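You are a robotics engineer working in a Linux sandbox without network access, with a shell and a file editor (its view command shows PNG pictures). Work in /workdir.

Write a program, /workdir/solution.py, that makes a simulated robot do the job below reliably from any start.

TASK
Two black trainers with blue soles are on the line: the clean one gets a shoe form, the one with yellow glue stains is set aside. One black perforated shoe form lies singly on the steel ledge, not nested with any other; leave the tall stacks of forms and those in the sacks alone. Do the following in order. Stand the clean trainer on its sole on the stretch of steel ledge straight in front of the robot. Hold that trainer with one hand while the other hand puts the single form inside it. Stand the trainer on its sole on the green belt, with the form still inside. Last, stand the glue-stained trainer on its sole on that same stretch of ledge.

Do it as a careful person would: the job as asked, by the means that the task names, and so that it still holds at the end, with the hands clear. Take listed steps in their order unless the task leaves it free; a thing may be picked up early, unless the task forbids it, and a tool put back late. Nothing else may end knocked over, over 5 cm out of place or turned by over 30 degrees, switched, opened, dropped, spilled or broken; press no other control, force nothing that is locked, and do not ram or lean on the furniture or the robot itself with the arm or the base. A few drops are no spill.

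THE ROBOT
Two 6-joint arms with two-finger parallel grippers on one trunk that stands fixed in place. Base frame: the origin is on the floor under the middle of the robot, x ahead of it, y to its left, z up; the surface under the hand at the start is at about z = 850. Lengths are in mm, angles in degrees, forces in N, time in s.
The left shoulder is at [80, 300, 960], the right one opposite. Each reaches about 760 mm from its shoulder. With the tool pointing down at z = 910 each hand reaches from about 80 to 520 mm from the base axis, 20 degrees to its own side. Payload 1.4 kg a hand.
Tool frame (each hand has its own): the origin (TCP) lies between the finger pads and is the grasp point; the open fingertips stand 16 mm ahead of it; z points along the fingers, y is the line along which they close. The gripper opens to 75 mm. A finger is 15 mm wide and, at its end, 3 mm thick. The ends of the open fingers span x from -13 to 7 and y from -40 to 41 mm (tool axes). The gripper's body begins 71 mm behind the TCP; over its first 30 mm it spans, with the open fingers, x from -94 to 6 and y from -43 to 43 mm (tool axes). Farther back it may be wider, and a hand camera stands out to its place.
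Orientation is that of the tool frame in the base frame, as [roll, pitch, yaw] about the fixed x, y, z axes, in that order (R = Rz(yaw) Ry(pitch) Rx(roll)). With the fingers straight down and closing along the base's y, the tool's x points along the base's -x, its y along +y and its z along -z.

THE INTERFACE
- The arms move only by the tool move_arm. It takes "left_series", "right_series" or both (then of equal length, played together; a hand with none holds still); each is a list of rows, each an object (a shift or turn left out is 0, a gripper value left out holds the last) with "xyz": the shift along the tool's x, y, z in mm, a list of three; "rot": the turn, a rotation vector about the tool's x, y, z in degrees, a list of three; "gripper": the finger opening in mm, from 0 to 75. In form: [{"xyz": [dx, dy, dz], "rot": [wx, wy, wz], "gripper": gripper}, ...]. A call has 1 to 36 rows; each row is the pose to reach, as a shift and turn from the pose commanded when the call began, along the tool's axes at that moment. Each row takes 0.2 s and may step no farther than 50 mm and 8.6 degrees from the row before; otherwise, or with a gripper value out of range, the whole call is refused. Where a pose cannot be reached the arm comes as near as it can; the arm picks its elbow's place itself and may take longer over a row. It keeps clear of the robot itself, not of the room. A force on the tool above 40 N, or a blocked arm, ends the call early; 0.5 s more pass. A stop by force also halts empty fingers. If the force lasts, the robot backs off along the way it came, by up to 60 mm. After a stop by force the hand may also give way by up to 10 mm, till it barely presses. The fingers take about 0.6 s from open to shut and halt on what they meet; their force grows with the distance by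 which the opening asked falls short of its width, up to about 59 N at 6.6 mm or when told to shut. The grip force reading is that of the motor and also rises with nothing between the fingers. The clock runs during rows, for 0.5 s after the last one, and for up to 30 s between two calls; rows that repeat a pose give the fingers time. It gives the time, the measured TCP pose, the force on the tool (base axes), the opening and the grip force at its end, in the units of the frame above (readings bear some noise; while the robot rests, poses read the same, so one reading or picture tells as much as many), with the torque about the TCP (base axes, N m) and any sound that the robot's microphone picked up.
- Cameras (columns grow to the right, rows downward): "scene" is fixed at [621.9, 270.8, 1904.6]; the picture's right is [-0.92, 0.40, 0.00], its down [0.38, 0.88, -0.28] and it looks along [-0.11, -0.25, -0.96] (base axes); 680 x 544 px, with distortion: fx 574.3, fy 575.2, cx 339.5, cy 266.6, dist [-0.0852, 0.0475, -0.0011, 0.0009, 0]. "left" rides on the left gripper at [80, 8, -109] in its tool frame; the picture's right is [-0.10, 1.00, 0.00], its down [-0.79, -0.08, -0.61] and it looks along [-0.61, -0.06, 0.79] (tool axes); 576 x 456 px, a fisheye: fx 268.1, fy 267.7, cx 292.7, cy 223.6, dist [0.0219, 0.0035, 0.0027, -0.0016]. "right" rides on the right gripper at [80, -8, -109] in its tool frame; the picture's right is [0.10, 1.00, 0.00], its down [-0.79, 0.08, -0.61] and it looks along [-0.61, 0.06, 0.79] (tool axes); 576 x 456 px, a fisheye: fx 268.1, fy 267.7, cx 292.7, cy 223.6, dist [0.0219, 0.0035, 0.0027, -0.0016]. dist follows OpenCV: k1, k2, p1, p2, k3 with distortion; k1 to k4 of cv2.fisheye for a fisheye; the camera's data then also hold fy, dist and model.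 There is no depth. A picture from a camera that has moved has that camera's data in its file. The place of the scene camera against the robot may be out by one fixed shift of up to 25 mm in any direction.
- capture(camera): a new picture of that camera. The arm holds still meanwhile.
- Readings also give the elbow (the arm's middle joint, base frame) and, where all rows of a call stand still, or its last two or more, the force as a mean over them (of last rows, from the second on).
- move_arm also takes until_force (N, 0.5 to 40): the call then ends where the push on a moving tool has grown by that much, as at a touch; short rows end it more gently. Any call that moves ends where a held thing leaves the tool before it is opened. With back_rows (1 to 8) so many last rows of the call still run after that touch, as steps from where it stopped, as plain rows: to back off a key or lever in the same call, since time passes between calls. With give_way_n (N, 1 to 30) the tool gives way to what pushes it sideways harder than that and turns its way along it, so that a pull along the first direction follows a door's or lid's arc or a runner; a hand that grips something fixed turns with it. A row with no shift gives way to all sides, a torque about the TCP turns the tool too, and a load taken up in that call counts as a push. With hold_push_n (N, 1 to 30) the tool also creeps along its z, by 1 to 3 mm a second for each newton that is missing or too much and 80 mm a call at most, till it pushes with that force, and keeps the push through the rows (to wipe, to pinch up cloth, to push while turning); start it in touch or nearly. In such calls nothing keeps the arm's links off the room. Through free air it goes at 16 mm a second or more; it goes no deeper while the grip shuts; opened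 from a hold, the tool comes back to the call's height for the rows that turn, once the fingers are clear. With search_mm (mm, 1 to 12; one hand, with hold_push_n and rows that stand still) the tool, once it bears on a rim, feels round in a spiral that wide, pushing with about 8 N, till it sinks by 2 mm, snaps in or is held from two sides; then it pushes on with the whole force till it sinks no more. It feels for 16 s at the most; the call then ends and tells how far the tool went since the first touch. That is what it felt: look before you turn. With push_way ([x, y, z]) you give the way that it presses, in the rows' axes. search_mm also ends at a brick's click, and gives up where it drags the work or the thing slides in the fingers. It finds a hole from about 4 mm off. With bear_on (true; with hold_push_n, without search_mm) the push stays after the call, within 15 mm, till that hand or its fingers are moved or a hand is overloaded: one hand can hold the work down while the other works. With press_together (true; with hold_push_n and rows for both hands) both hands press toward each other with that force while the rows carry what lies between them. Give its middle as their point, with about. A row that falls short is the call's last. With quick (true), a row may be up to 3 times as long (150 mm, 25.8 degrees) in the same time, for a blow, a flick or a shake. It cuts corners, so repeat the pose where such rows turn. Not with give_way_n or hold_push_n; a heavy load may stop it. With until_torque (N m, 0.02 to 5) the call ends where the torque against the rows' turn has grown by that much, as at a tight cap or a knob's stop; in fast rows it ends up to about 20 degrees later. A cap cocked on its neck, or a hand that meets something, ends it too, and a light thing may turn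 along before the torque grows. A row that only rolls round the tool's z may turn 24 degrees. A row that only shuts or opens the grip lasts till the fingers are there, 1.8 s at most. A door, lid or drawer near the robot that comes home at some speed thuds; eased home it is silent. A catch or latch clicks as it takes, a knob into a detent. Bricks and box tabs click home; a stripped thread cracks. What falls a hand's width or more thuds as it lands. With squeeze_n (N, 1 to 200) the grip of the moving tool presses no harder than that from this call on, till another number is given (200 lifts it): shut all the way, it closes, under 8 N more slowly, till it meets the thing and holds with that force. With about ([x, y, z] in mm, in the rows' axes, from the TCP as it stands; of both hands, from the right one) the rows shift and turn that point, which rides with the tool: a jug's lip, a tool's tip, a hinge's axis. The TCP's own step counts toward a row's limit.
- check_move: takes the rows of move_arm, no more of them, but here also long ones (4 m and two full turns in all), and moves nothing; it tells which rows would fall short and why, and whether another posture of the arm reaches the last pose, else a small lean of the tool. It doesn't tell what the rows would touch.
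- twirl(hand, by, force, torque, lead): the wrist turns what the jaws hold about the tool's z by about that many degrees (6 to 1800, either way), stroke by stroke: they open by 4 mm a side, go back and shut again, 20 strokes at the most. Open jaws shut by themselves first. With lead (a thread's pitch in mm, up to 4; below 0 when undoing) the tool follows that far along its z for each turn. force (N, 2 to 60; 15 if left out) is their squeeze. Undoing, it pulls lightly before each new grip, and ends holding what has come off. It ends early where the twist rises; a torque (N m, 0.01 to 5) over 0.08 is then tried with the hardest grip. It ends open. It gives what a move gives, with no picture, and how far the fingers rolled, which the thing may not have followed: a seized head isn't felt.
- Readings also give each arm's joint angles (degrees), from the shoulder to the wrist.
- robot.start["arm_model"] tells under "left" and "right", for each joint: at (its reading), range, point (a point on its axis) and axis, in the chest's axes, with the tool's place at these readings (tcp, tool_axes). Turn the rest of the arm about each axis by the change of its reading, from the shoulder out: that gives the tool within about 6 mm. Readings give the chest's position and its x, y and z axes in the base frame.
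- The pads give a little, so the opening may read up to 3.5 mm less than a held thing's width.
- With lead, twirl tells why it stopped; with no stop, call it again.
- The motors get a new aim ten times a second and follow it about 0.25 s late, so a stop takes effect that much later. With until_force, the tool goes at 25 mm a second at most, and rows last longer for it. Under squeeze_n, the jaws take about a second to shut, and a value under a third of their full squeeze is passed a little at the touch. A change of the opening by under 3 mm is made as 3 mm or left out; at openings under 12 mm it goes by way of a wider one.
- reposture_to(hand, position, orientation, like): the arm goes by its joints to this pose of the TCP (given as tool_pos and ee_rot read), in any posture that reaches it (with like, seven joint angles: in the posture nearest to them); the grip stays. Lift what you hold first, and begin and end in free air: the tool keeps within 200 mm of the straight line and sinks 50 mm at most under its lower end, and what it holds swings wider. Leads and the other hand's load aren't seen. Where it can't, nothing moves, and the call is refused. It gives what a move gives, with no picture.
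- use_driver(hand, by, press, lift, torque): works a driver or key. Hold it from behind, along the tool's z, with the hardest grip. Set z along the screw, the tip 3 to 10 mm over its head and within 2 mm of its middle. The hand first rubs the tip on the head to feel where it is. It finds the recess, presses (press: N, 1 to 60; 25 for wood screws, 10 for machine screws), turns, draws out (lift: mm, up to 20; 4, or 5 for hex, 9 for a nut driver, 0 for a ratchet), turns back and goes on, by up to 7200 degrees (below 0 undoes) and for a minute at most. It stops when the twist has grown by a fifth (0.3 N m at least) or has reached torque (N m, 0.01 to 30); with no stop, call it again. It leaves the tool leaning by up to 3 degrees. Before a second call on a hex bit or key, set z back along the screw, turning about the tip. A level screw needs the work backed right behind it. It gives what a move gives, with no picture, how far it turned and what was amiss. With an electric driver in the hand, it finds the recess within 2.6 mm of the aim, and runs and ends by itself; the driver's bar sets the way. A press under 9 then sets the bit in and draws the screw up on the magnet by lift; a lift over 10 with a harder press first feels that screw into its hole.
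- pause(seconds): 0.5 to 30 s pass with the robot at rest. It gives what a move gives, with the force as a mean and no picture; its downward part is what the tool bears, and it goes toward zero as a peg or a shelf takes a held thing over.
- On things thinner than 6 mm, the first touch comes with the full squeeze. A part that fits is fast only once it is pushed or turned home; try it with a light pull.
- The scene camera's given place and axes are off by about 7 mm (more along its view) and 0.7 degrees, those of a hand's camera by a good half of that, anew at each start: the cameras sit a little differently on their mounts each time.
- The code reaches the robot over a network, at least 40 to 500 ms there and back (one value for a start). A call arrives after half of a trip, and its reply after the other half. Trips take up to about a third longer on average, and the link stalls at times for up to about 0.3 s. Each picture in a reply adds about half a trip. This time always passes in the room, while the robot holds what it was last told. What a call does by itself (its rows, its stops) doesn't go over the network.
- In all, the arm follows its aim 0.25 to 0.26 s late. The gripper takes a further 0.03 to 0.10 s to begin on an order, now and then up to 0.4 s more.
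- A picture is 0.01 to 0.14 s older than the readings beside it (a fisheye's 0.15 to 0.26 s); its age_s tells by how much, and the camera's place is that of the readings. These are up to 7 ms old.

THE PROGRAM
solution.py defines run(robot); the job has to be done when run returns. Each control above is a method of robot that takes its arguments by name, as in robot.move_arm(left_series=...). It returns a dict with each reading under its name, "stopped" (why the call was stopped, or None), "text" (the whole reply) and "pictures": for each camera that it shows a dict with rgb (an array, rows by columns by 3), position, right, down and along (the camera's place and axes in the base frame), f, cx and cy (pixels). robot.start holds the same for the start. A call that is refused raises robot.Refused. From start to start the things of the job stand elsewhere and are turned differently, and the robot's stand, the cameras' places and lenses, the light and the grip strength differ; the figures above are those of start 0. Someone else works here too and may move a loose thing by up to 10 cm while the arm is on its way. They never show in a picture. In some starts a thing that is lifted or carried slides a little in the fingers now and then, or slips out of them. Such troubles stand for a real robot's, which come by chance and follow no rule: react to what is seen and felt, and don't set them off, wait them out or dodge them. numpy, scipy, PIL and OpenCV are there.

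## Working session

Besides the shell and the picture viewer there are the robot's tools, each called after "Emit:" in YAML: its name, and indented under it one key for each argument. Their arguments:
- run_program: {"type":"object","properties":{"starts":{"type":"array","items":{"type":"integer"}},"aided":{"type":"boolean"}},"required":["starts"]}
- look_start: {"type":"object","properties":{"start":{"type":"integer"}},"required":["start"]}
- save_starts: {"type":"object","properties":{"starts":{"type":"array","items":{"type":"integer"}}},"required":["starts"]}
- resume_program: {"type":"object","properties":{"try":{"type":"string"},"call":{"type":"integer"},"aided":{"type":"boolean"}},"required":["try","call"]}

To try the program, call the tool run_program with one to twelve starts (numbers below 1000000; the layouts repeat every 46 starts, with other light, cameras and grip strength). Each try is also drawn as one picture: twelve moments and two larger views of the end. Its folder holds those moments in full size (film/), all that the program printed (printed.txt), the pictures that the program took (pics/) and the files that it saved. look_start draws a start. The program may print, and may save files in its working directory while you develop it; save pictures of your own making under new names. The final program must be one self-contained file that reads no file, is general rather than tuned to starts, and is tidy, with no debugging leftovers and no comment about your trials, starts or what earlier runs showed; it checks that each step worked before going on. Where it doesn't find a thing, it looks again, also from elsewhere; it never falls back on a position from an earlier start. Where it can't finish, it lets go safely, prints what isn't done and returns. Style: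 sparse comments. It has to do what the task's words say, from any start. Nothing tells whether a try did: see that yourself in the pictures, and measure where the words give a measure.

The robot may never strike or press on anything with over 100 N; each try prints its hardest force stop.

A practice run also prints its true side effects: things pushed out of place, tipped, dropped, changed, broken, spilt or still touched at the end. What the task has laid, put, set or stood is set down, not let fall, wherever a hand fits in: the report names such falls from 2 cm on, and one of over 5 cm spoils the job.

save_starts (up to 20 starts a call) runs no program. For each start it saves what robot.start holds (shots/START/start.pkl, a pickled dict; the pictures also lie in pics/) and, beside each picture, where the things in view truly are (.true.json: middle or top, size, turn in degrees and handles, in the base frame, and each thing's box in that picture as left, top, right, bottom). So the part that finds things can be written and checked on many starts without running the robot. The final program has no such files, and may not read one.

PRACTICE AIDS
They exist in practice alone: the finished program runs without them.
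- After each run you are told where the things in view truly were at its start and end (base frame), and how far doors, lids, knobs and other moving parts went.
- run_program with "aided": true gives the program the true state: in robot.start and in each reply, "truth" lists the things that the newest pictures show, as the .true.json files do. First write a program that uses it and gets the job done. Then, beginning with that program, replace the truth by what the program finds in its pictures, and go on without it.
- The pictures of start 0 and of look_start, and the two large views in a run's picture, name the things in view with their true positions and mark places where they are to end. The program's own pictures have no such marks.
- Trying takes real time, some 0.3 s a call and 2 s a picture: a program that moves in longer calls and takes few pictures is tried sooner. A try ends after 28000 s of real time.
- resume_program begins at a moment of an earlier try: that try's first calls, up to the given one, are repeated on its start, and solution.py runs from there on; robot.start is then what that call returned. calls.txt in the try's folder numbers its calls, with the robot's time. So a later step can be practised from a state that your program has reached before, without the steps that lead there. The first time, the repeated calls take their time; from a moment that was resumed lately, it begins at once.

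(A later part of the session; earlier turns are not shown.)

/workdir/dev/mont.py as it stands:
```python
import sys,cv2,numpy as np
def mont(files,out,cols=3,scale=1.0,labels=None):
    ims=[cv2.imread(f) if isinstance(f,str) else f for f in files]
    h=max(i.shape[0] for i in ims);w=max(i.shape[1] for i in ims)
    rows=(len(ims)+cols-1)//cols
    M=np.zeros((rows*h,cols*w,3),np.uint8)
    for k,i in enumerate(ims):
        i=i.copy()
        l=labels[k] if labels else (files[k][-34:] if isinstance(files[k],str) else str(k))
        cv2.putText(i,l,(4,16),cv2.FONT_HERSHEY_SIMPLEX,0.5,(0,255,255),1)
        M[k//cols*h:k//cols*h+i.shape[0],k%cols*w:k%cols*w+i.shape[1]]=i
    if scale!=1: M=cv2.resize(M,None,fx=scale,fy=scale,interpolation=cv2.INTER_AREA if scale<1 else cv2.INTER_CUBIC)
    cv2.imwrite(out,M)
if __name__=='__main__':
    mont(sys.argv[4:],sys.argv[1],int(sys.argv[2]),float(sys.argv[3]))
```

Emit:
run_program:
  starts: [279,280,285,287,290,294,298,305,278,307,300,289]

```text
start 279: the program ran to its end; ended at 604 s after 382 calls; force stops 0; side effects: none; picture: runs/039_start279/film.png
truly, at the start (base frame, mm): trainer middle [758.0, 25.0, 903.0], turned 36.0 degrees; steel ledge top [430.0, -50.0, 850.0], turned -90.0 degrees; shoe form middle [445.0, -25.0, 869.0], turned -19.0 degrees; green belt top [840.0, 100.0, 848.0], turned -90.0 degrees; glue-stained trainer middle [786.0, -258.0, 903.0], turned 57.0 degrees; shoe form middle [436.0, 296.0, 884.0], turned -78.0 degrees; shoe form middle [436.0, 296.0, 892.0], turned -78.0 degrees; shoe form middle [436.0, 296.0, 877.0], turned -78.0 degrees; shoe form middle [436.0, 296.0, 899.0], turned -78.0 degrees; shoe form middle [436.0, 296.0, 869.0], turned -78.0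 degrees; shoe form middle [436.0, 296.0, 906.0], turned -78.0 degrees; shoe form middle [436.0, 296.0, 914.0], turned -78.0 degrees; shoe form middle [436.0, 296.0, 921.0], turned -78.0 degrees; shoe form middle [436.0, 296.0, 929.0], turned -78.0 degrees; shoe form middle [436.0, 296.0, 936.0], turned -78.0 degrees; shoe form middle [436.0, 296.0, 944.0], turned -78.0 degrees
truly, at the end (base frame, mm): trainer middle [781.0, 51.0, 903.0], turned -90.0 degrees; steel ledge top [430.0, -50.0, 850.0], turned -90.0 degrees; shoe form middle [755.0, 50.0, 889.0], turned -91.0 degrees; glue-stained trainer middle [420.0, -22.0, 905.0], turned 160.0 degrees; shoe form middle [435.0, 296.0, 1033.0], turned -77.0 degrees; shoe form middle [435.0, 296.0, 1040.0], turned -77.0 degrees; shoe form middle [435.0, 296.0, 1025.0], turned -77.0 degrees; shoe form middle [435.0, 296.0, 1047.0], turned -77.0 degrees; shoe form middle [435.0, 296.0, 1018.0], turned -77.0 degrees; shoe form middle [435.0, 296.0, 1055.0], turned -77.0 degrees; shoe form middle [435.0, 296.0, 1010.0], turned -77.0 degrees; shoe form middle [435.0, 296.0, 1062.0], turned -77.0 degrees; shoe form middle [435.0, 296.0, 1003.0], turned -77.0 degrees; shoe form middle [435.0, 296.0, 1070.0], turned -77.0 degrees; shoe form middle [435.0, 296.0, 995.0], turned -77.0 degrees; shoe form middle [435.0, 296.0, 1077.0], turned -77.0 degrees
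truly, parts that move: lacing dial turns from 0 (shut) to 180 (open) degrees: 0 at the start, 0 to 8.2 on the way, 8.2 at the end; shoe tongue turns from -62 (shut) to 60 (open) degrees: -19.7 at the start, -23.1 to 48.3 on the way, -18 at the end
Setback: the right hand has no hold on the clean
Setback: the right arm stopped: stopped in row 3 (right hand): the held thing left the tool; the commanded pose is now the measured one

start 280: the program ran to its end; ended at 597 s after 337 calls; force stops 0; side effects: none; picture: runs/039_start280/film.png
truly, at the start (base frame, mm): trainer middle [782.0, 165.0, 903.0], turned -16.0 degrees; steel ledge top [430.0, 50.0, 850.0], turned -90.0 degrees; shoe form middle [398.0, 48.0, 869.0], turned 120.0 degrees; glue-stained trainer middle [724.0, -147.0, 903.0], turned -154.0 degrees; shoe form middle [436.0, 396.0, 884.0], turned -78.0 degrees; shoe form middle [436.0, 396.0, 892.0], turned -78.0 degrees; shoe form middle [436.0, 396.0, 877.0], turned -78.0 degrees; shoe form middle [436.0, 396.0, 899.0], turned -78.0 degrees; shoe form middle [436.0, 396.0, 869.0], turned -78.0 degrees; shoe form middle [436.0, 396.0, 906.0], turned -78.0 degrees; shoe form middle [436.0, 396.0, 914.0], turned -78.0 degrees; shoe form middle [436.0, 396.0, 921.0], turned -78.0 degrees; shoe form middle [436.0, 396.0, 929.0], turned -78.0 degrees; shoe form middle [427.0, -345.0, 884.0], turned -100.0 degrees; shoe form middle [427.0, -345.0, 892.0], turned -100.0 degrees; shoe form middle [427.0, -345.0, 877.0], turned -100.0 degrees
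truly, at the end (base frame, mm): trainer middle [785.0, 192.0, 903.0], turned -76.0 degrees; steel ledge top [430.0, 50.0, 850.0], turned -90.0 degrees; shoe form middle [753.0, 185.0, 889.0], turned -76.0 degrees; glue-stained trainer middle [454.0, -16.0, 905.0], turned -164.0 degrees; shoe form middle [426.0, -345.0, 1025.0], turned -100.0 degrees; shoe form middle [426.0, -345.0, 1018.0], turned -100.0 degrees; shoe form middle [427.0, -345.0, 1033.0], turned -100.0 degrees; shoe form middle [426.0, -345.0, 1010.0], turned -100.0 degrees; shoe form middle [427.0, -345.0, 1040.0], turned -100.0 degrees; shoe form middle [427.0, -345.0, 1003.0], turned -100.0 degrees; shoe form middle [427.0, -345.0, 1048.0], turned -100.0 degrees; shoe form middle [427.0, -345.0, 995.0], turned -100.0 degrees; shoe form middle [427.0, -345.0, 1055.0], turned -100.0 degrees; shoe form middle [427.0, -345.0, 988.0], turned -100.0 degrees; shoe form middle [427.0, -345.0, 1063.0], turned -100.0 degrees; shoe form middle [427.0, -345.0, 980.0], turned -100.0 degrees
truly, parts that move: shoe tongue turns from -62 (shut) to 60 (open) degrees: -19.7 at the start, -21.4 to 60 on the way, -19.5 at the end; lacing dial turns from 0 (shut) to 180 (open) degrees: 0 at the start, 0 to 0 on the way, 0 at the end; shoe tongue turns from -62 (shut) to 60 (open) degrees: -21.4 at the start, -21.4 to -21.4 on the way, -21.4 at the end; shoe tongue turns from -62 (shut) to 60 (open) degrees: -16 at the start, -16 to -16 on the way, -16 at the end

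start 285: the program ran to its end; ended at 549 s after 381 calls; force stops 0; side effects: none; picture: runs/039_start285/film.png
truly, at the start (base frame, mm): trainer middle [786.0, -41.0, 903.0], turned 70.0 degrees; steel ledge top [430.0, -50.0, 850.0], turned -90.0 degrees; shoe form middle [483.0, 83.0, 869.0], turned 10.0 degrees; green belt top [840.0, 100.0, 848.0], turned -90.0 degrees; glue-stained trainer middle [805.0, -302.0, 903.0], turned 69.0 degrees; shoe form middle [436.0, 296.0, 884.0], turned -78.0 degrees; shoe form middle [436.0, 296.0, 892.0], turned -78.0 degrees; shoe form middle [436.0, 296.0, 877.0], turned -78.0 degrees; shoe form middle [436.0, 296.0, 899.0], turned -78.0 degrees; shoe form middle [436.0, 296.0, 869.0], turned -78.0 degrees; shoe form middle [436.0, 296.0, 906.0], turned -78.0 degrees; shoe form middle [436.0, 296.0, 914.0], turned -78.0 degrees; shoe form middle [436.0, 296.0, 921.0], turned -78.0 degrees; shoe form middle [436.0, 296.0, 929.0], turned -78.0 degrees; shoe form middle [436.0, 296.0, 936.0], turned -78.0 degrees; shoe form middle [436.0, 296.0, 944.0], turned -78.0 degrees
truly, at the end (base frame, mm): trainer middle [782.0, -11.0, 903.0], turned -89.0 degrees; steel ledge top [430.0, -50.0, 850.0], turned -90.0 degrees; shoe form middle [751.0, -12.0, 889.0], turned -93.0 degrees; green belt top [840.0, 100.0, 848.0], turned -90.0 degrees; glue-stained trainer middle [424.0, -15.0, 905.0], turned 163.0 degrees; shoe form middle [435.0, 296.0, 1033.0], turned -77.0 degrees; shoe form middle [435.0, 296.0, 1040.0], turned -77.0 degrees; shoe form middle [435.0, 296.0, 1025.0], turned -77.0 degrees; shoe form middle [435.0, 296.0, 1047.0], turned -77.0 degrees; shoe form middle [435.0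, 296.0, 1018.0], turned -77.0 degrees; shoe form middle [435.0, 296.0, 1055.0], turned -77.0 degrees; shoe form middle [435.0, 296.0, 1010.0], turned -77.0 degrees; shoe form middle [435.0, 296.0, 1062.0], turned -77.0 degrees; shoe form middle [435.0, 296.0, 1003.0], turned -77.0 degrees; shoe form middle [435.0, 296.0, 1070.0], turned -77.0 degrees; shoe form middle [435.0, 296.0, 995.0], turned -77.0 degrees
truly, parts that move: lacing dial turns from 0 (shut) to 180 (open) degrees: 0 at the start, 0 to 6.5 on the way, 0.3 at the end; shoe tongue turns from -62 (shut) to 60 (open) degrees: -19.7 at the start, -21.4 to 58.8 on the way, -18.5 at the end; lacing dial's pull-up release slides from 0 (shut) to 3 (open) mm: 1.1 at the start, 1.1 to 1.8 on the way, 1.8 at the end
Setback: the right arm stopped: stopped in row 9 (right hand): the held thing left the tool; the commanded pose is now the measured one
Setback: the right arm stopped: stopped in row 4 (right hand): the held thing left the tool; the commanded pose is now the measured one

start 287: the program ran to its end; ended at 794 s after 406 calls; force stops 0; side effects: none; picture: runs/039_start287/film.png
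truly, at the start (base frame, mm): trainer middle [814.0, 146.0, 903.0], turned 48.0 degrees; steel ledge top [430.0, -50.0, 850.0], turned -90.0 degrees; shoe form middle [447.0, 59.0, 869.0], turned -165.0 degrees; green belt top [840.0, 100.0, 848.0], turned -90.0 degrees; glue-stained trainer middle [769.0, -146.0, 903.0], turned -37.0 degrees; shoe form middle [436.0, 296.0, 884.0], turned -78.0 degrees; shoe form middle [436.0, 296.0, 892.0], turned -78.0 degrees; shoe form middle [436.0, 296.0, 877.0], turned -78.0 degrees; shoe form middle [436.0, 296.0, 899.0], turned -78.0 degrees; shoe form middle [436.0, 296.0, 869.0], turned -78.0 degrees; shoe form middle [436.0, 296.0, 906.0], turned -78.0 degrees; shoe form middle [436.0, 296.0, 914.0], turned -78.0 degrees; shoe form middle [436.0, 296.0, 921.0], turned -78.0 degrees; shoe form middle [436.0, 296.0, 929.0], turned -78.0 degrees; shoe form middle [436.0, 296.0, 936.0], turned -78.0 degrees; shoe form middle [436.0, 296.0, 944.0], turned -78.0 degrees
truly, at the end (base frame, mm): trainer middle [783.0, 110.0, 903.0], turned -75.0 degrees; steel ledge top [430.0, -50.0, 850.0], turned -90.0 degrees; shoe form middle [747.0, 99.0, 889.0], turned -72.0 degrees; glue-stained trainer middle [456.0, -10.0, 905.0], turned -15.0 degrees; shoe form middle [435.0, 297.0, 1033.0], turned -78.0 degrees; shoe form middle [435.0, 297.0, 1025.0], turned -78.0 degrees; shoe form middle [435.0, 297.0, 1018.0], turned -78.0 degrees; shoe form middle [435.0, 297.0, 1040.0], turned -78.0 degrees; shoe form middle [435.0, 297.0, 1010.0], turned -78.0 degrees; shoe form middle [435.0, 297.0, 1047.0], turned -78.0 degrees; shoe form middle [435.0, 297.0, 1055.0], turned -78.0 degrees; shoe form middle [435.0, 297.0, 1003.0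], turned -78.0 degrees; shoe form middle [435.0, 297.0, 995.0], turned -78.0 degrees; shoe form middle [435.0, 297.0, 1062.0], turned -78.0 degrees; shoe form middle [435.0, 297.0, 988.0], turned -78.0 degrees; shoe form middle [435.0, 297.0, 1070.0], turned -78.0 degrees
truly, parts that move: lacing dial turns from 0 (shut) to 180 (open) degrees: 0 at the start, 0 to 24 on the way, 0 at the end; shoe tongue turns from -62 (shut) to 60 (open) degrees: -19.7 at the start, -21.4 to 53 on the way, -19.3 at the end
Setback: the form is not where it was

start 290: the program ran to its end; ended at 592 s after 425 calls; force stops 0; side effects: none; picture: runs/039_start290/film.png
truly, at the start (base frame, mm): trainer middle [831.0, 294.0, 903.0], turned 136.0 degrees; steel ledge top [430.0, 250.0, 850.0], turned -90.0 degrees; shoe form middle [484.0, 163.0, 869.0], turned 140.0 degrees; green belt top [840.0, 400.0, 848.0], turned -90.0 degrees; glue-stained trainer middle [737.0, -47.0, 903.0], turned -31.0 degrees; shoe form middle [487.0, -257.0, 884.0], turned -104.0 degrees; shoe form middle [487.0, -257.0, 892.0], turned -104.0 degrees; shoe form middle [487.0, -257.0, 877.0], turned -104.0 degrees; shoe form middle [487.0, -257.0, 899.0], turned -104.0 degrees; shoe form middle [487.0, -257.0, 869.0], turned -104.0 degrees; shoe form middle [487.0, -257.0, 906.0], turned -104.0 degrees; shoe form middle [487.0, -257.0, 914.0], turned -104.0 degrees; shoe form middle [487.0, -257.0, 921.0], turned -104.0 degrees; shoe form middle [487.0, -257.0, 929.0], turned -104.0 degrees; shoe form middle [487.0, -257.0, 936.0], turned -104.0 degrees; shoe form middle [487.0, -257.0, 944.0], turned -104.0 degrees
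truly, at the end (base frame, mm): trainer middle [727.0, 320.0, 903.0], turned 14.0 degrees; steel ledge top [430.0, 250.0, 850.0], turned -90.0 degrees; shoe form middle [732.0, 301.0, 889.0], turned 19.0 degrees; green belt top [840.0, 400.0, 848.0], turned -90.0 degrees; glue-stained trainer middle [444.0, 174.0, 905.0], turned 16.0 degrees; lacing dial middle [430.0, 221.0, 932.0], turned to 15.0 degrees (shut 0.0, open 180.0); shoe form middle [427.0, -145.0, 1033.0], turned -100.0 degrees; shoe form middle [427.0, -145.0, 1040.0], turned -100.0 degrees; shoe form middle [426.0, -145.0, 1025.0], turned -100.0 degrees; shoe form middle [427.0, -145.0, 1048.0], turned -100.0 degrees; shoe form middle [426.0, -145.0, 1018.0], turned -100.0 degrees; shoe form middle [427.0, -145.0, 1055.0], turned -100.0 degrees; shoe form middle [426.0, -145.0, 1010.0], turned -100.0 degrees; shoe form middle [427.0, -145.0, 1063.0], turned -100.0 degrees; shoe form middle [427.0, -145.0, 1003.0], turned -100.0 degrees; shoe form middle [427.0, -145.0, 995.0], turned -100.0 degrees
truly, parts that move: lacing dial turns from 0 (shut) to 180 (open) degrees: 0 at the start, 0 to 16.2 on the way, 15 at the end; shoe tongue turns from -62 (shut) to 60 (open) degrees: -19.7 at the start, -27.3 to 57.5 on the way, -18.3 at the end; shoe tongue turns from -62 (shut) to 60 (open) degrees: -18 at the start, -18 to -18 on the way, -18 at the end; shoe tongue turns from -62 (shut) to 60 (open) degrees: -12.9 at the start, -12.9 to -12.9 on the way, -12.9 at the end; lacing dial turns from 0 (shut) to 180 (open) degrees: 15.5 at the start, 15.5 to 15.5 on the way, 15.5 at the end; shoe tongue turns from -62 (shut) to 60 (open) degrees: -18.3 at the start, -18.3 to -18.3 on the way, -18.3 at the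 end; lacing dial turns from 0 (shut) to 180 (open) degrees: 0 at the start, 0 to 0 on the way, 0 at the end; shoe tongue turns from -62 (shut) to 60 (open) degrees: -18.3 at the start, -18.3 to -18.3 on the way, -18.3 at the end
Setback: the left hand has no hold on the form
Setback: the form is not where it was

start 294: the program ran to its end; ended at 567 s after 290 calls; force stops 0; side effects: none; picture: runs/039_start294/film.png
truly, at the start (base frame, mm): trainer middle [806.0, 96.0, 903.0], turned 50.0 degrees; steel ledge top [430.0, 50.0, 850.0], turned -90.0 degrees; shoe form middle [390.0, 3.0, 869.0], turned -31.0 degrees; green belt top [840.0, 200.0, 848.0], turned -90.0 degrees; glue-stained trainer middle [741.0, -168.0, 903.0], turned 131.0 degrees; shoe form middle [436.0, 396.0, 884.0], turned -78.0 degrees; shoe form middle [436.0, 396.0, 892.0], turned -78.0 degrees; shoe form middle [436.0, 396.0, 877.0], turned -78.0 degrees; shoe form middle [436.0, 396.0, 899.0], turned -78.0 degrees; shoe form middle [436.0, 396.0, 869.0], turned -78.0 degrees; shoe form middle [436.0, 396.0, 906.0], turned -78.0 degrees; shoe form middle [436.0, 396.0, 914.0], turned -78.0 degrees; shoe form middle [436.0, 396.0, 921.0], turned -77.0 degrees; shoe form middle [436.0, 396.0, 929.0], turned -78.0 degrees; shoe form middle [436.0, 396.0, 936.0], turned -78.0 degrees; shoe form middle [427.0, -345.0, 884.0], turned -100.0 degrees
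truly, at the end (base frame, mm): trainer middle [776.0, 140.0, 903.0], turned -74.0 degrees; steel ledge top [430.0, 50.0, 850.0], turned -90.0 degrees; shoe form middle [739.0, 129.0, 889.0], turned -74.0 degrees; green belt top [840.0, 200.0, 848.0], turned -90.0 degrees; glue-stained trainer middle [443.0, 15.0, 905.0], turned 169.0 degrees; shoe form middle [427.0, -345.0, 1033.0], turned -100.0 degrees; shoe form middle [426.0, -345.0, 1025.0], turned -100.0 degrees; shoe form middle [427.0, -345.0, 1040.0], turned -100.0 degrees; shoe form middle [426.0, -345.0, 1018.0], turned -100.0 degrees; shoe form middle [427.0, -345.0, 1048.0], turned -100.0 degrees; shoe form middle [426.0, -345.0, 1010.0], turned -100.0 degrees; shoe form middle [427.0, -345.0, 1055.0], turned -100.0 degrees; shoe form middle [427.0, -345.0, 1003.0], turned -100.0 degrees; shoe form middle [427.0, -345.0, 1063.0], turned -100.0 degrees; shoe form middle [427.0, -345.0, 995.0], turned -100.0 degrees; shoe form middle [427.0, -345.0, 988.0], turned -100.0 degrees
truly, parts that move: lacing dial turns from 0 (shut) to 180 (open) degrees: 0 at the start, 0 to 6 on the way, 6 at the end; shoe tongue turns from -62 (shut) to 60 (open) degrees: -19.7 at the start, -44.6 to 59.5 on the way, -21.9 at the end

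start 298: the program ran to its end; ended at 502 s after 311 calls; force stops 0; side effects: none; picture: runs/039_start298/film.png
truly, at the start (base frame, mm): trainer middle [831.0, 251.0, 903.0], turned 70.0 degrees; steel ledge top [430.0, 50.0, 850.0], turned -90.0 degrees; shoe form middle [432.0, 12.0, 869.0], turned -40.0 degrees; green belt top [840.0, 200.0, 848.0], turned -90.0 degrees; glue-stained trainer middle [780.0, -100.0, 903.0], turned 163.0 degrees; shoe form middle [436.0, 396.0, 884.0], turned -78.0 degrees; shoe form middle [436.0, 396.0, 892.0], turned -78.0 degrees; shoe form middle [436.0, 396.0, 877.0], turned -78.0 degrees; shoe form middle [436.0, 396.0, 899.0], turned -78.0 degrees; shoe form middle [436.0, 396.0, 869.0], turned -78.0 degrees; shoe form middle [436.0, 396.0, 906.0], turned -78.0 degrees; shoe form middle [436.0, 396.0, 914.0], turned -78.0 degrees; shoe form middle [436.0, 396.0, 921.0], turned -78.0 degrees; shoe form middle [436.0, 396.0, 929.0], turned -78.0 degrees; shoe form middle [436.0, 396.0, 936.0], turned -78.0 degrees; shoe form middle [427.0, -345.0, 884.0], turned -100.0 degrees
truly, at the end (base frame, mm): trainer middle [783.0, 190.0, 903.0], turned -75.0 degrees; steel ledge top [430.0, 50.0, 850.0], turned -90.0 degrees; shoe form middle [754.0, 181.0, 889.0], turned -70.0 degrees; glue-stained trainer middle [446.0, 20.0, 905.0], turned 165.0 degrees; shoe form middle [427.0, -345.0, 1040.0], turned -100.0 degrees; shoe form middle [427.0, -345.0, 1033.0], turned -100.0 degrees; shoe form middle [427.0, -345.0, 1048.0], turned -100.0 degrees; shoe form middle [426.0, -345.0, 1025.0], turned -100.0 degrees; shoe form middle [427.0, -345.0, 1055.0], turned -100.0 degrees; shoe form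 middle [426.0, -345.0, 1018.0], turned -100.0 degrees; shoe form middle [427.0, -345.0, 1063.0], turned -100.0 degrees; shoe form middle [426.0, -345.0, 1010.0], turned -100.0 degrees; shoe form middle [427.0, -345.0, 1003.0], turned -100.0 degrees; shoe form middle [427.0, -345.0, 995.0], turned -100.0 degrees; shoe form middle [427.0, -345.0, 988.0], turned -100.0 degrees; shoe form middle [427.0, -345.0, 980.0], turned -100.0 degrees
truly, parts that move: lacing dial turns from 0 (shut) to 180 (open) degrees: 0 at the start, 0 to 33.7 on the way, 4.1 at the end; shoe tongue turns from -62 (shut) to 60 (open) degrees: -19.7 at the start, -25.3 to 49.3 on the way, -21.8 at the end

start 305: the program ran to its end; ended at 520 s after 318 calls; force stops 0; side effects: none; picture: runs/039_start305/film.png
truly, at the start (base frame, mm): trainer middle [780.0, 201.0, 903.0], turned 24.0 degrees; steel ledge top [430.0, 50.0, 850.0], turned -90.0 degrees; shoe form middle [438.0, 144.0, 869.0], turned -55.0 degrees; glue-stained trainer middle [742.0, -145.0, 903.0], turned 161.0 degrees; shoe form middle [436.0, 396.0, 884.0], turned -78.0 degrees; shoe form middle [436.0, 396.0, 892.0], turned -78.0 degrees; shoe form middle [436.0, 396.0, 877.0], turned -78.0 degrees; shoe form middle [436.0, 396.0, 899.0], turned -78.0 degrees; shoe form middle [436.0, 396.0, 869.0], turned -78.0 degrees; shoe form middle [436.0, 396.0, 906.0], turned -78.0 degrees; shoe form middle [436.0, 396.0, 914.0], turned -78.0 degrees; shoe form middle [436.0, 396.0, 921.0], turned -78.0 degrees; shoe form middle [436.0, 396.0, 929.0], turned -78.0 degrees; shoe form middle [436.0, 396.0, 936.0], turned -78.0 degrees; shoe form middle [427.0, -345.0, 884.0], turned -100.0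 degrees; shoe form middle [427.0, -345.0, 877.0], turned -100.0 degrees
truly, at the end (base frame, mm): trainer middle [781.0, 188.0, 903.0], turned -75.0 degrees; steel ledge top [430.0, 50.0, 850.0], turned -90.0 degrees; shoe form middle [748.0, 180.0, 889.0], turned -74.0 degrees; glue-stained trainer middle [465.0, 13.0, 905.0], turned 178.0 degrees; shoe form middle [427.0, -345.0, 1040.0], turned -100.0 degrees; shoe form middle [427.0, -345.0, 1048.0], turned -100.0 degrees; shoe form middle [427.0, -345.0, 1033.0], turned -100.0 degrees; shoe form middle [427.0, -345.0, 1055.0], turned -100.0 degrees; shoe form middle [426.0, -345.0, 1025.0], turned -100.0 degrees; shoe form middle [427.0, -345.0, 1063.0], turned -100.0 degrees; shoe form middle [426.0, -345.0, 1018.0], turned -100.0 degrees; shoe form middle [426.0, -345.0, 1010.0], turned -100.0 degrees; shoe form middle [427.0, -345.0, 1003.0], turned -100.0 degrees; shoe form middle [427.0, -345.0, 995.0], turned -100.0 degrees; shoe form middle [427.0, -345.0, 988.0], turned -100.0 degrees; shoe form middle [427.0, -345.0, 980.0], turned -100.0 degrees
truly, parts that move: lacing dial turns from 0 (shut) to 180 (open) degrees: 0 at the start, 0 to 22.5 on the way, 3.3 at the end; shoe tongue turns from -62 (shut) to 60 (open) degrees: -19.7 at the start, -21.9 to 53.3 on the way, -21.9 at the end

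start 278: the program ran to its end; ended at 543 s after 325 calls; force stops 0; side effects: none; picture: runs/039_start278/film.png
truly, at the start (base frame, mm): trainer middle [813.0, 119.0, 903.0], turned 150.0 degrees; steel ledge top [430.0, -50.0, 850.0], turned -90.0 degrees; shoe form middle [370.0, -28.0, 869.0], turned -45.0 degrees; glue-stained trainer middle [713.0, -185.0, 903.0], turned 42.0 degrees; shoe form middle [436.0, 296.0, 884.0], turned -78.0 degrees; shoe form middle [436.0, 296.0, 892.0], turned -78.0 degrees; shoe form middle [436.0, 296.0, 877.0], turned -78.0 degrees; shoe form middle [436.0, 296.0, 899.0], turned -78.0 degrees; shoe form middle [436.0, 296.0, 869.0], turned -78.0 degrees; shoe form middle [436.0, 296.0, 906.0], turned -78.0 degrees; shoe form middle [436.0, 296.0, 914.0], turned -78.0 degrees; shoe form middle [436.0, 296.0, 921.0], turned -78.0 degrees; shoe form middle [436.0, 296.0, 929.0], turned -78.0 degrees; shoe form middle [436.0, 296.0, 936.0], turned -78.0 degrees; shoe form middle [436.0, 296.0, 944.0], turned -78.0 degrees; shoe form middle [436.0, 296.0, 951.0], turned -78.0 degrees
truly, at the end (base frame, mm): trainer middle [776.0, 107.0, 903.0], turned -75.0 degrees; steel ledge top [430.0, -50.0, 850.0], turned -90.0 degrees; shoe form middle [741.0, 96.0, 889.0], turned -78.0 degrees; glue-stained trainer middle [418.0, -16.0, 905.0], turned 165.0 degrees; shoe form middle [435.0, 296.0, 1033.0], turned -77.0 degrees; shoe form middle [435.0, 296.0, 1040.0], turned -77.0 degrees; shoe form middle [435.0, 296.0, 1025.0], turned -77.0 degrees; shoe form middle [435.0, 296.0, 1047.0], turned -77.0 degrees; shoe form middle [435.0, 296.0, 1018.0], turned -77.0 degrees; shoe form middle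 [435.0, 296.0, 1055.0], turned -77.0 degrees; shoe form middle [435.0, 296.0, 1010.0], turned -77.0 degrees; shoe form middle [435.0, 296.0, 1062.0], turned -77.0 degrees; shoe form middle [435.0, 296.0, 1003.0], turned -77.0 degrees; shoe form middle [435.0, 296.0, 1070.0], turned -77.0 degrees; shoe form middle [435.0, 296.0, 995.0], turned -77.0 degrees; shoe form middle [435.0, 296.0, 1077.0], turned -77.0 degrees
truly, parts that move: lacing dial turns from 0 (shut) to 180 (open) degrees: 0 at the start, 0 to 5.8 on the way, 0 at the end; shoe tongue turns from -62 (shut) to 60 (open) degrees: -19.7 at the start, -44.7 to 49.2 on the way, -18.5 at the end; lacing dial turns from 0 (shut) to 180 (open) degrees: -0 at the start, -0 to -0 on the way, -0 at the end; lacing dial turns from 0 (shut) to 180 (open) degrees: 0 at the start, 0 to 0 on the way, 0 at the end; lacing dial turns from 0 (shut) to 180 (open) degrees: -0 at the start, -0 to -0 on the way, -0 at the end; lacing dial turns from 0 (shut) to 180 (open) degrees: -0 at the start, -0 to -0 on the way, -0 at the end
Setback: the form is not where it was

start 307: the program ran to its end; ended at 425 s after 260 calls; force stops 0; side effects: none; picture: runs/039_start307/film.png
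truly, at the start (base frame, mm): trainer middle [688.0, 120.0, 903.0], turned 83.0 degrees; steel ledge top [430.0, -50.0, 850.0], turned -90.0 degrees; shoe form middle [406.0, -106.0, 869.0], turned 99.0 degrees; green belt top [840.0, 100.0, 848.0], turned -90.0 degrees; glue-stained trainer middle [779.0, -194.0, 903.0], turned 141.0 degrees; shoe form middle [436.0, 296.0, 884.0], turned -78.0 degrees; shoe form middle [436.0, 296.0, 892.0], turned -78.0 degrees; shoe form middle [436.0, 296.0, 877.0], turned -78.0 degrees; shoe form middle [436.0, 296.0, 899.0], turned -78.0 degrees; shoe form middle [436.0, 296.0, 869.0], turned -78.0 degrees; shoe form middle [436.0, 296.0, 906.0], turned -78.0 degrees; shoe form middle [436.0, 296.0, 914.0], turned -78.0 degrees; shoe form middle [436.0, 296.0, 921.0], turned -78.0 degrees; shoe form middle [436.0, 296.0, 929.0], turned -78.0 degrees; shoe form middle [436.0, 296.0, 936.0], turned -78.0 degrees; shoe form middle [436.0, 296.0, 944.0], turned -78.0 degrees
truly, at the end (base frame, mm): trainer middle [778.0, 84.0, 903.0], turned -75.0 degrees; steel ledge top [430.0, -50.0, 850.0], turned -90.0 degrees; shoe form middle [747.0, 76.0, 889.0], turned -75.0 degrees; glue-stained trainer middle [452.0, -43.0, 905.0], turned 168.0 degrees; shoe form middle [435.0, 296.0, 1033.0], turned -77.0 degrees; shoe form middle [435.0, 296.0, 1040.0], turned -77.0 degrees; shoe form middle [435.0, 296.0, 1025.0], turned -77.0 degrees; shoe form middle [435.0, 296.0, 1047.0], turned -77.0 degrees; shoe form middle [435.0, 296.0, 1018.0], turned -77.0 degrees; shoe form middle [435.0, 296.0, 1055.0], turned -77.0 degrees; shoe form middle [435.0, 296.0, 1010.0], turned -77.0 degrees; shoe form middle [435.0, 296.0, 1062.0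], turned -77.0 degrees; shoe form middle [435.0, 296.0, 1003.0], turned -77.0 degrees; shoe form middle [435.0, 296.0, 1070.0], turned -77.0 degrees; shoe form middle [435.0, 296.0, 995.0], turned -77.0 degrees; shoe form middle [435.0, 296.0, 1077.0], turned -77.0 degrees
truly, parts that move: lacing dial turns from 0 (shut) to 180 (open) degrees: 0 at the start, 0 to 5.6 on the way, 4.4 at the end; shoe tongue turns from -62 (shut) to 60 (open) degrees: -19.7 at the start, -46.8 to 59 on the way, -15.2 at the end

start 300: the program ran to its end; ended at 414 s after 289 calls; force stops 0; side effects: none; picture: runs/039_start300/film.png
truly, at the start (base frame, mm): trainer middle [728.0, -30.0, 903.0], turned 58.0 degrees; steel ledge top [430.0, -50.0, 850.0], turned -90.0 degrees; shoe form middle [417.0, -29.0, 869.0], turned 123.0 degrees; green belt top [840.0, 100.0, 848.0], turned -90.0 degrees; glue-stained trainer middle [810.0, -277.0, 903.0], turned 116.0 degrees; shoe form middle [436.0, 296.0, 884.0], turned -78.0 degrees; shoe form middle [436.0, 296.0, 892.0], turned -78.0 degrees; shoe form middle [436.0, 296.0, 877.0], turned -78.0 degrees; shoe form middle [436.0, 296.0, 899.0], turned -78.0 degrees; shoe form middle [436.0, 296.0, 869.0], turned -78.0 degrees; shoe form middle [436.0, 296.0, 906.0], turned -78.0 degrees; shoe form middle [436.0, 296.0, 914.0], turned -78.0 degrees; shoe form middle [436.0, 296.0, 921.0], turned -78.0 degrees; shoe form middle [436.0, 296.0, 929.0], turned -78.0 degrees; shoe form middle [436.0, 296.0, 936.0], turned -78.0 degrees; shoe form middle [436.0, 296.0, 944.0], turned -78.0 degrees
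truly, at the end (base frame, mm): trainer middle [776.0, 17.0, 903.0], turned -89.0 degrees; steel ledge top [430.0, -50.0, 850.0], turned -90.0 degrees; shoe form middle [737.0, 16.0, 889.0], turned -90.0 degrees; green belt top [840.0, 100.0, 848.0], turned -90.0 degrees; glue-stained trainer middle [487.0, -50.0, 905.0], turned -178.0 degrees; shoe form middle [435.0, 296.0, 1040.0], turned -77.0 degrees; shoe form middle [435.0, 296.0, 1033.0], turned -77.0 degrees; shoe form middle [435.0, 296.0, 1047.0], turned -77.0 degrees; shoe form middle [435.0, 296.0, 1025.0], turned -77.0 degrees; shoe form middle [435.0, 296.0, 1055.0], turned -77.0 degrees; shoe form middle [435.0, 296.0, 1018.0], turned -77.0 degrees; shoe form middle [435.0, 296.0, 1062.0], turned -77.0 degrees; shoe form middle [435.0, 296.0, 1010.0], turned -77.0 degrees; shoe form middle [435.0, 296.0, 1070.0], turned -77.0 degrees; shoe form middle [435.0, 296.0, 1003.0], turned -77.0 degrees; shoe form middle [435.0, 296.0, 1077.0], turned -77.0 degrees
truly, parts that move: lacing dial turns from 0 (shut) to 180 (open) degrees: 0 at the start, 0 to 15.5 on the way, 3.6 at the end; shoe tongue turns from -62 (shut) to 60 (open) degrees: -19.7 at the start, -21.4 to 54.4 on the way, -20.2 at the end

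start 289: the program ran to its end; ended at 703 s after 427 calls; force stops 0; side effects: none; picture: runs/039_start289/film.png
truly, at the start (base frame, mm): trainer middle [692.0, 135.0, 903.0], turned 34.0 degrees; steel ledge top [430.0, 50.0, 850.0], turned -90.0 degrees; shoe form middle [450.0, 11.0, 869.0], turned -22.0 degrees; green belt top [840.0, 200.0, 848.0], turned -90.0 degrees; glue-stained trainer middle [720.0, -205.0, 903.0], turned 67.0 degrees; shoe form middle [436.0, 396.0, 884.0], turned -78.0 degrees; shoe form middle [436.0, 396.0, 892.0], turned -78.0 degrees; shoe form middle [436.0, 396.0, 877.0], turned -78.0 degrees; shoe form middle [436.0, 396.0, 899.0], turned -78.0 degrees; shoe form middle [436.0, 396.0, 869.0], turned -78.0 degrees; shoe form middle [436.0, 396.0, 906.0], turned -78.0 degrees; shoe form middle [436.0, 396.0, 914.0], turned -78.0 degrees; shoe form middle [436.0, 396.0, 921.0], turned -78.0 degrees; shoe form middle [436.0, 396.0, 929.0], turned -78.0 degrees; shoe form middle [436.0, 396.0, 936.0], turned -78.0 degrees; shoe form middle [436.0, 396.0, 944.0], turned -78.0 degrees
truly, at the end (base frame, mm): trainer middle [783.0, 106.0, 903.0], turned -92.0 degrees; steel ledge top [430.0, 50.0, 850.0], turned -90.0 degrees; shoe form middle [760.0, 107.0, 889.0], turned -88.0 degrees; green belt top [840.0, 200.0, 848.0], turned -90.0 degrees; glue-stained trainer middle [431.0, -6.0, 905.0], turned 146.0 degrees; shoe form middle [427.0, -345.0, 1048.0], turned -100.0 degrees; shoe form middle [427.0, -345.0, 1040.0], turned -100.0 degrees; shoe form middle [427.0, -345.0, 1055.0], turned -100.0 degrees; shoe form middle [427.0, -345.0, 1033.0], turned -100.0 degrees; shoe form middle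 [427.0, -345.0, 1063.0], turned -100.0 degrees; shoe form middle [426.0, -345.0, 1025.0], turned -100.0 degrees; shoe form middle [426.0, -345.0, 1018.0], turned -100.0 degrees; shoe form middle [426.0, -345.0, 1010.0], turned -100.0 degrees; shoe form middle [427.0, -345.0, 1003.0], turned -100.0 degrees; shoe form middle [427.0, -345.0, 995.0], turned -100.0 degrees; shoe form middle [427.0, -345.0, 988.0], turned -100.0 degrees
truly, parts that move: lacing dial turns from 0 (shut) to 180 (open) degrees: 0 at the start, 0 to 6.1 on the way, 1.4 at the end; shoe tongue turns from -62 (shut) to 60 (open) degrees: -19.7 at the start, -44.3 to 59 on the way, -19 at the end; lacing dial turns from 0 (shut) to 180 (open) degrees: 4.5 at the start, 4.5 to 4.5 on the way, 4.5 at the end; lacing dial turns from 0 (shut) to 180 (open) degrees: 0 at the start, 0 to 0 on the way, 0 at the end; lacing dial turns from 0 (shut) to 180 (open) degrees: 4.5 at the start, 4.5 to 4.5 on the way, 4.5 at the end
Setback: could not lift the tongue
Setback: the right arm stopped: stopped in row 9 (right hand): the held thing left the tool; the commanded pose is now the measured one
```

```bash
cd /workdir
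ls runs/039_start298/film | tail -4; python dev/mont.py view/a.png 4 0.7 $(for s in 279 280 285 287 290 294 298 305 278 307 300 289; do ls runs/039_start$s/pics/*scene*.png | tail -1; done); python - <<'E'
import numpy as np
E={279:(781,51,-90,755,50,420,160),280:(785,192,-76,753,185,454,-164),285:(782,-11,-89,751,-12,424,163),287:(783,110,-75,747,99,456,-15),290:(727,320,14,732,301,444,16),294:(776,140,-74,739,129,443,169),298:(783,190,-75,754,181,446,165),305:(781,188,-75,748,180,465,178),278:(776,107,-75,741,96,418,165),307:(778,84,-75,747,76,452,168),300:(776,17,-89,737,16,487,-178),289:(783,106,-92,760,107,431,146)}
for s,(x,y,t,fx,fy,sx,st) in E.items():
    half=lambda t:abs(np.cos(np.radians(t+90)))*85+46
    h=np.radians(t+90);d=np.array([fx-x,fy-y])
    print(s,'clean near edge x',round(x-half(t)),'form along/across',round(d@[np.cos(h),np.sin(h)]),round(d@[-np.sin(h),np.cos(h)]),'stained x',round(sx-half(st)),round(sx+half(st)))
E
```

```text
08_327s.png
09_395s.png
10_497s.png
11_502s.png
279 clean near edge x 650 form along/across -26 -1 stained x 345 495
280 clean near edge x 657 form along/across -33 1 stained x 385 523
285 clean near edge x 651 form along/across -31 0 stained x 353 495
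287 clean near edge x 655 form along/across -38 -1 stained x 388 524
290 clean near edge x 660 form along/across -20 0 stained x 375 513
294 clean near edge x 648 form along/across -39 0 stained x 381 505
298 clean near edge x 655 form along/across -30 -1 stained x 378 514
305 clean near edge x 653 form along/across -34 1 stained x 416 514
278 clean near edge x 648 form along/across -37 -2 stained x 350 486
307 clean near edge x 650 form along/across -32 0 stained x 388 516
300 clean near edge x 645 form along/across -39 0 stained x 438 536
289 clean near edge x 652 form along/across -23 0 stained x 337 525
```

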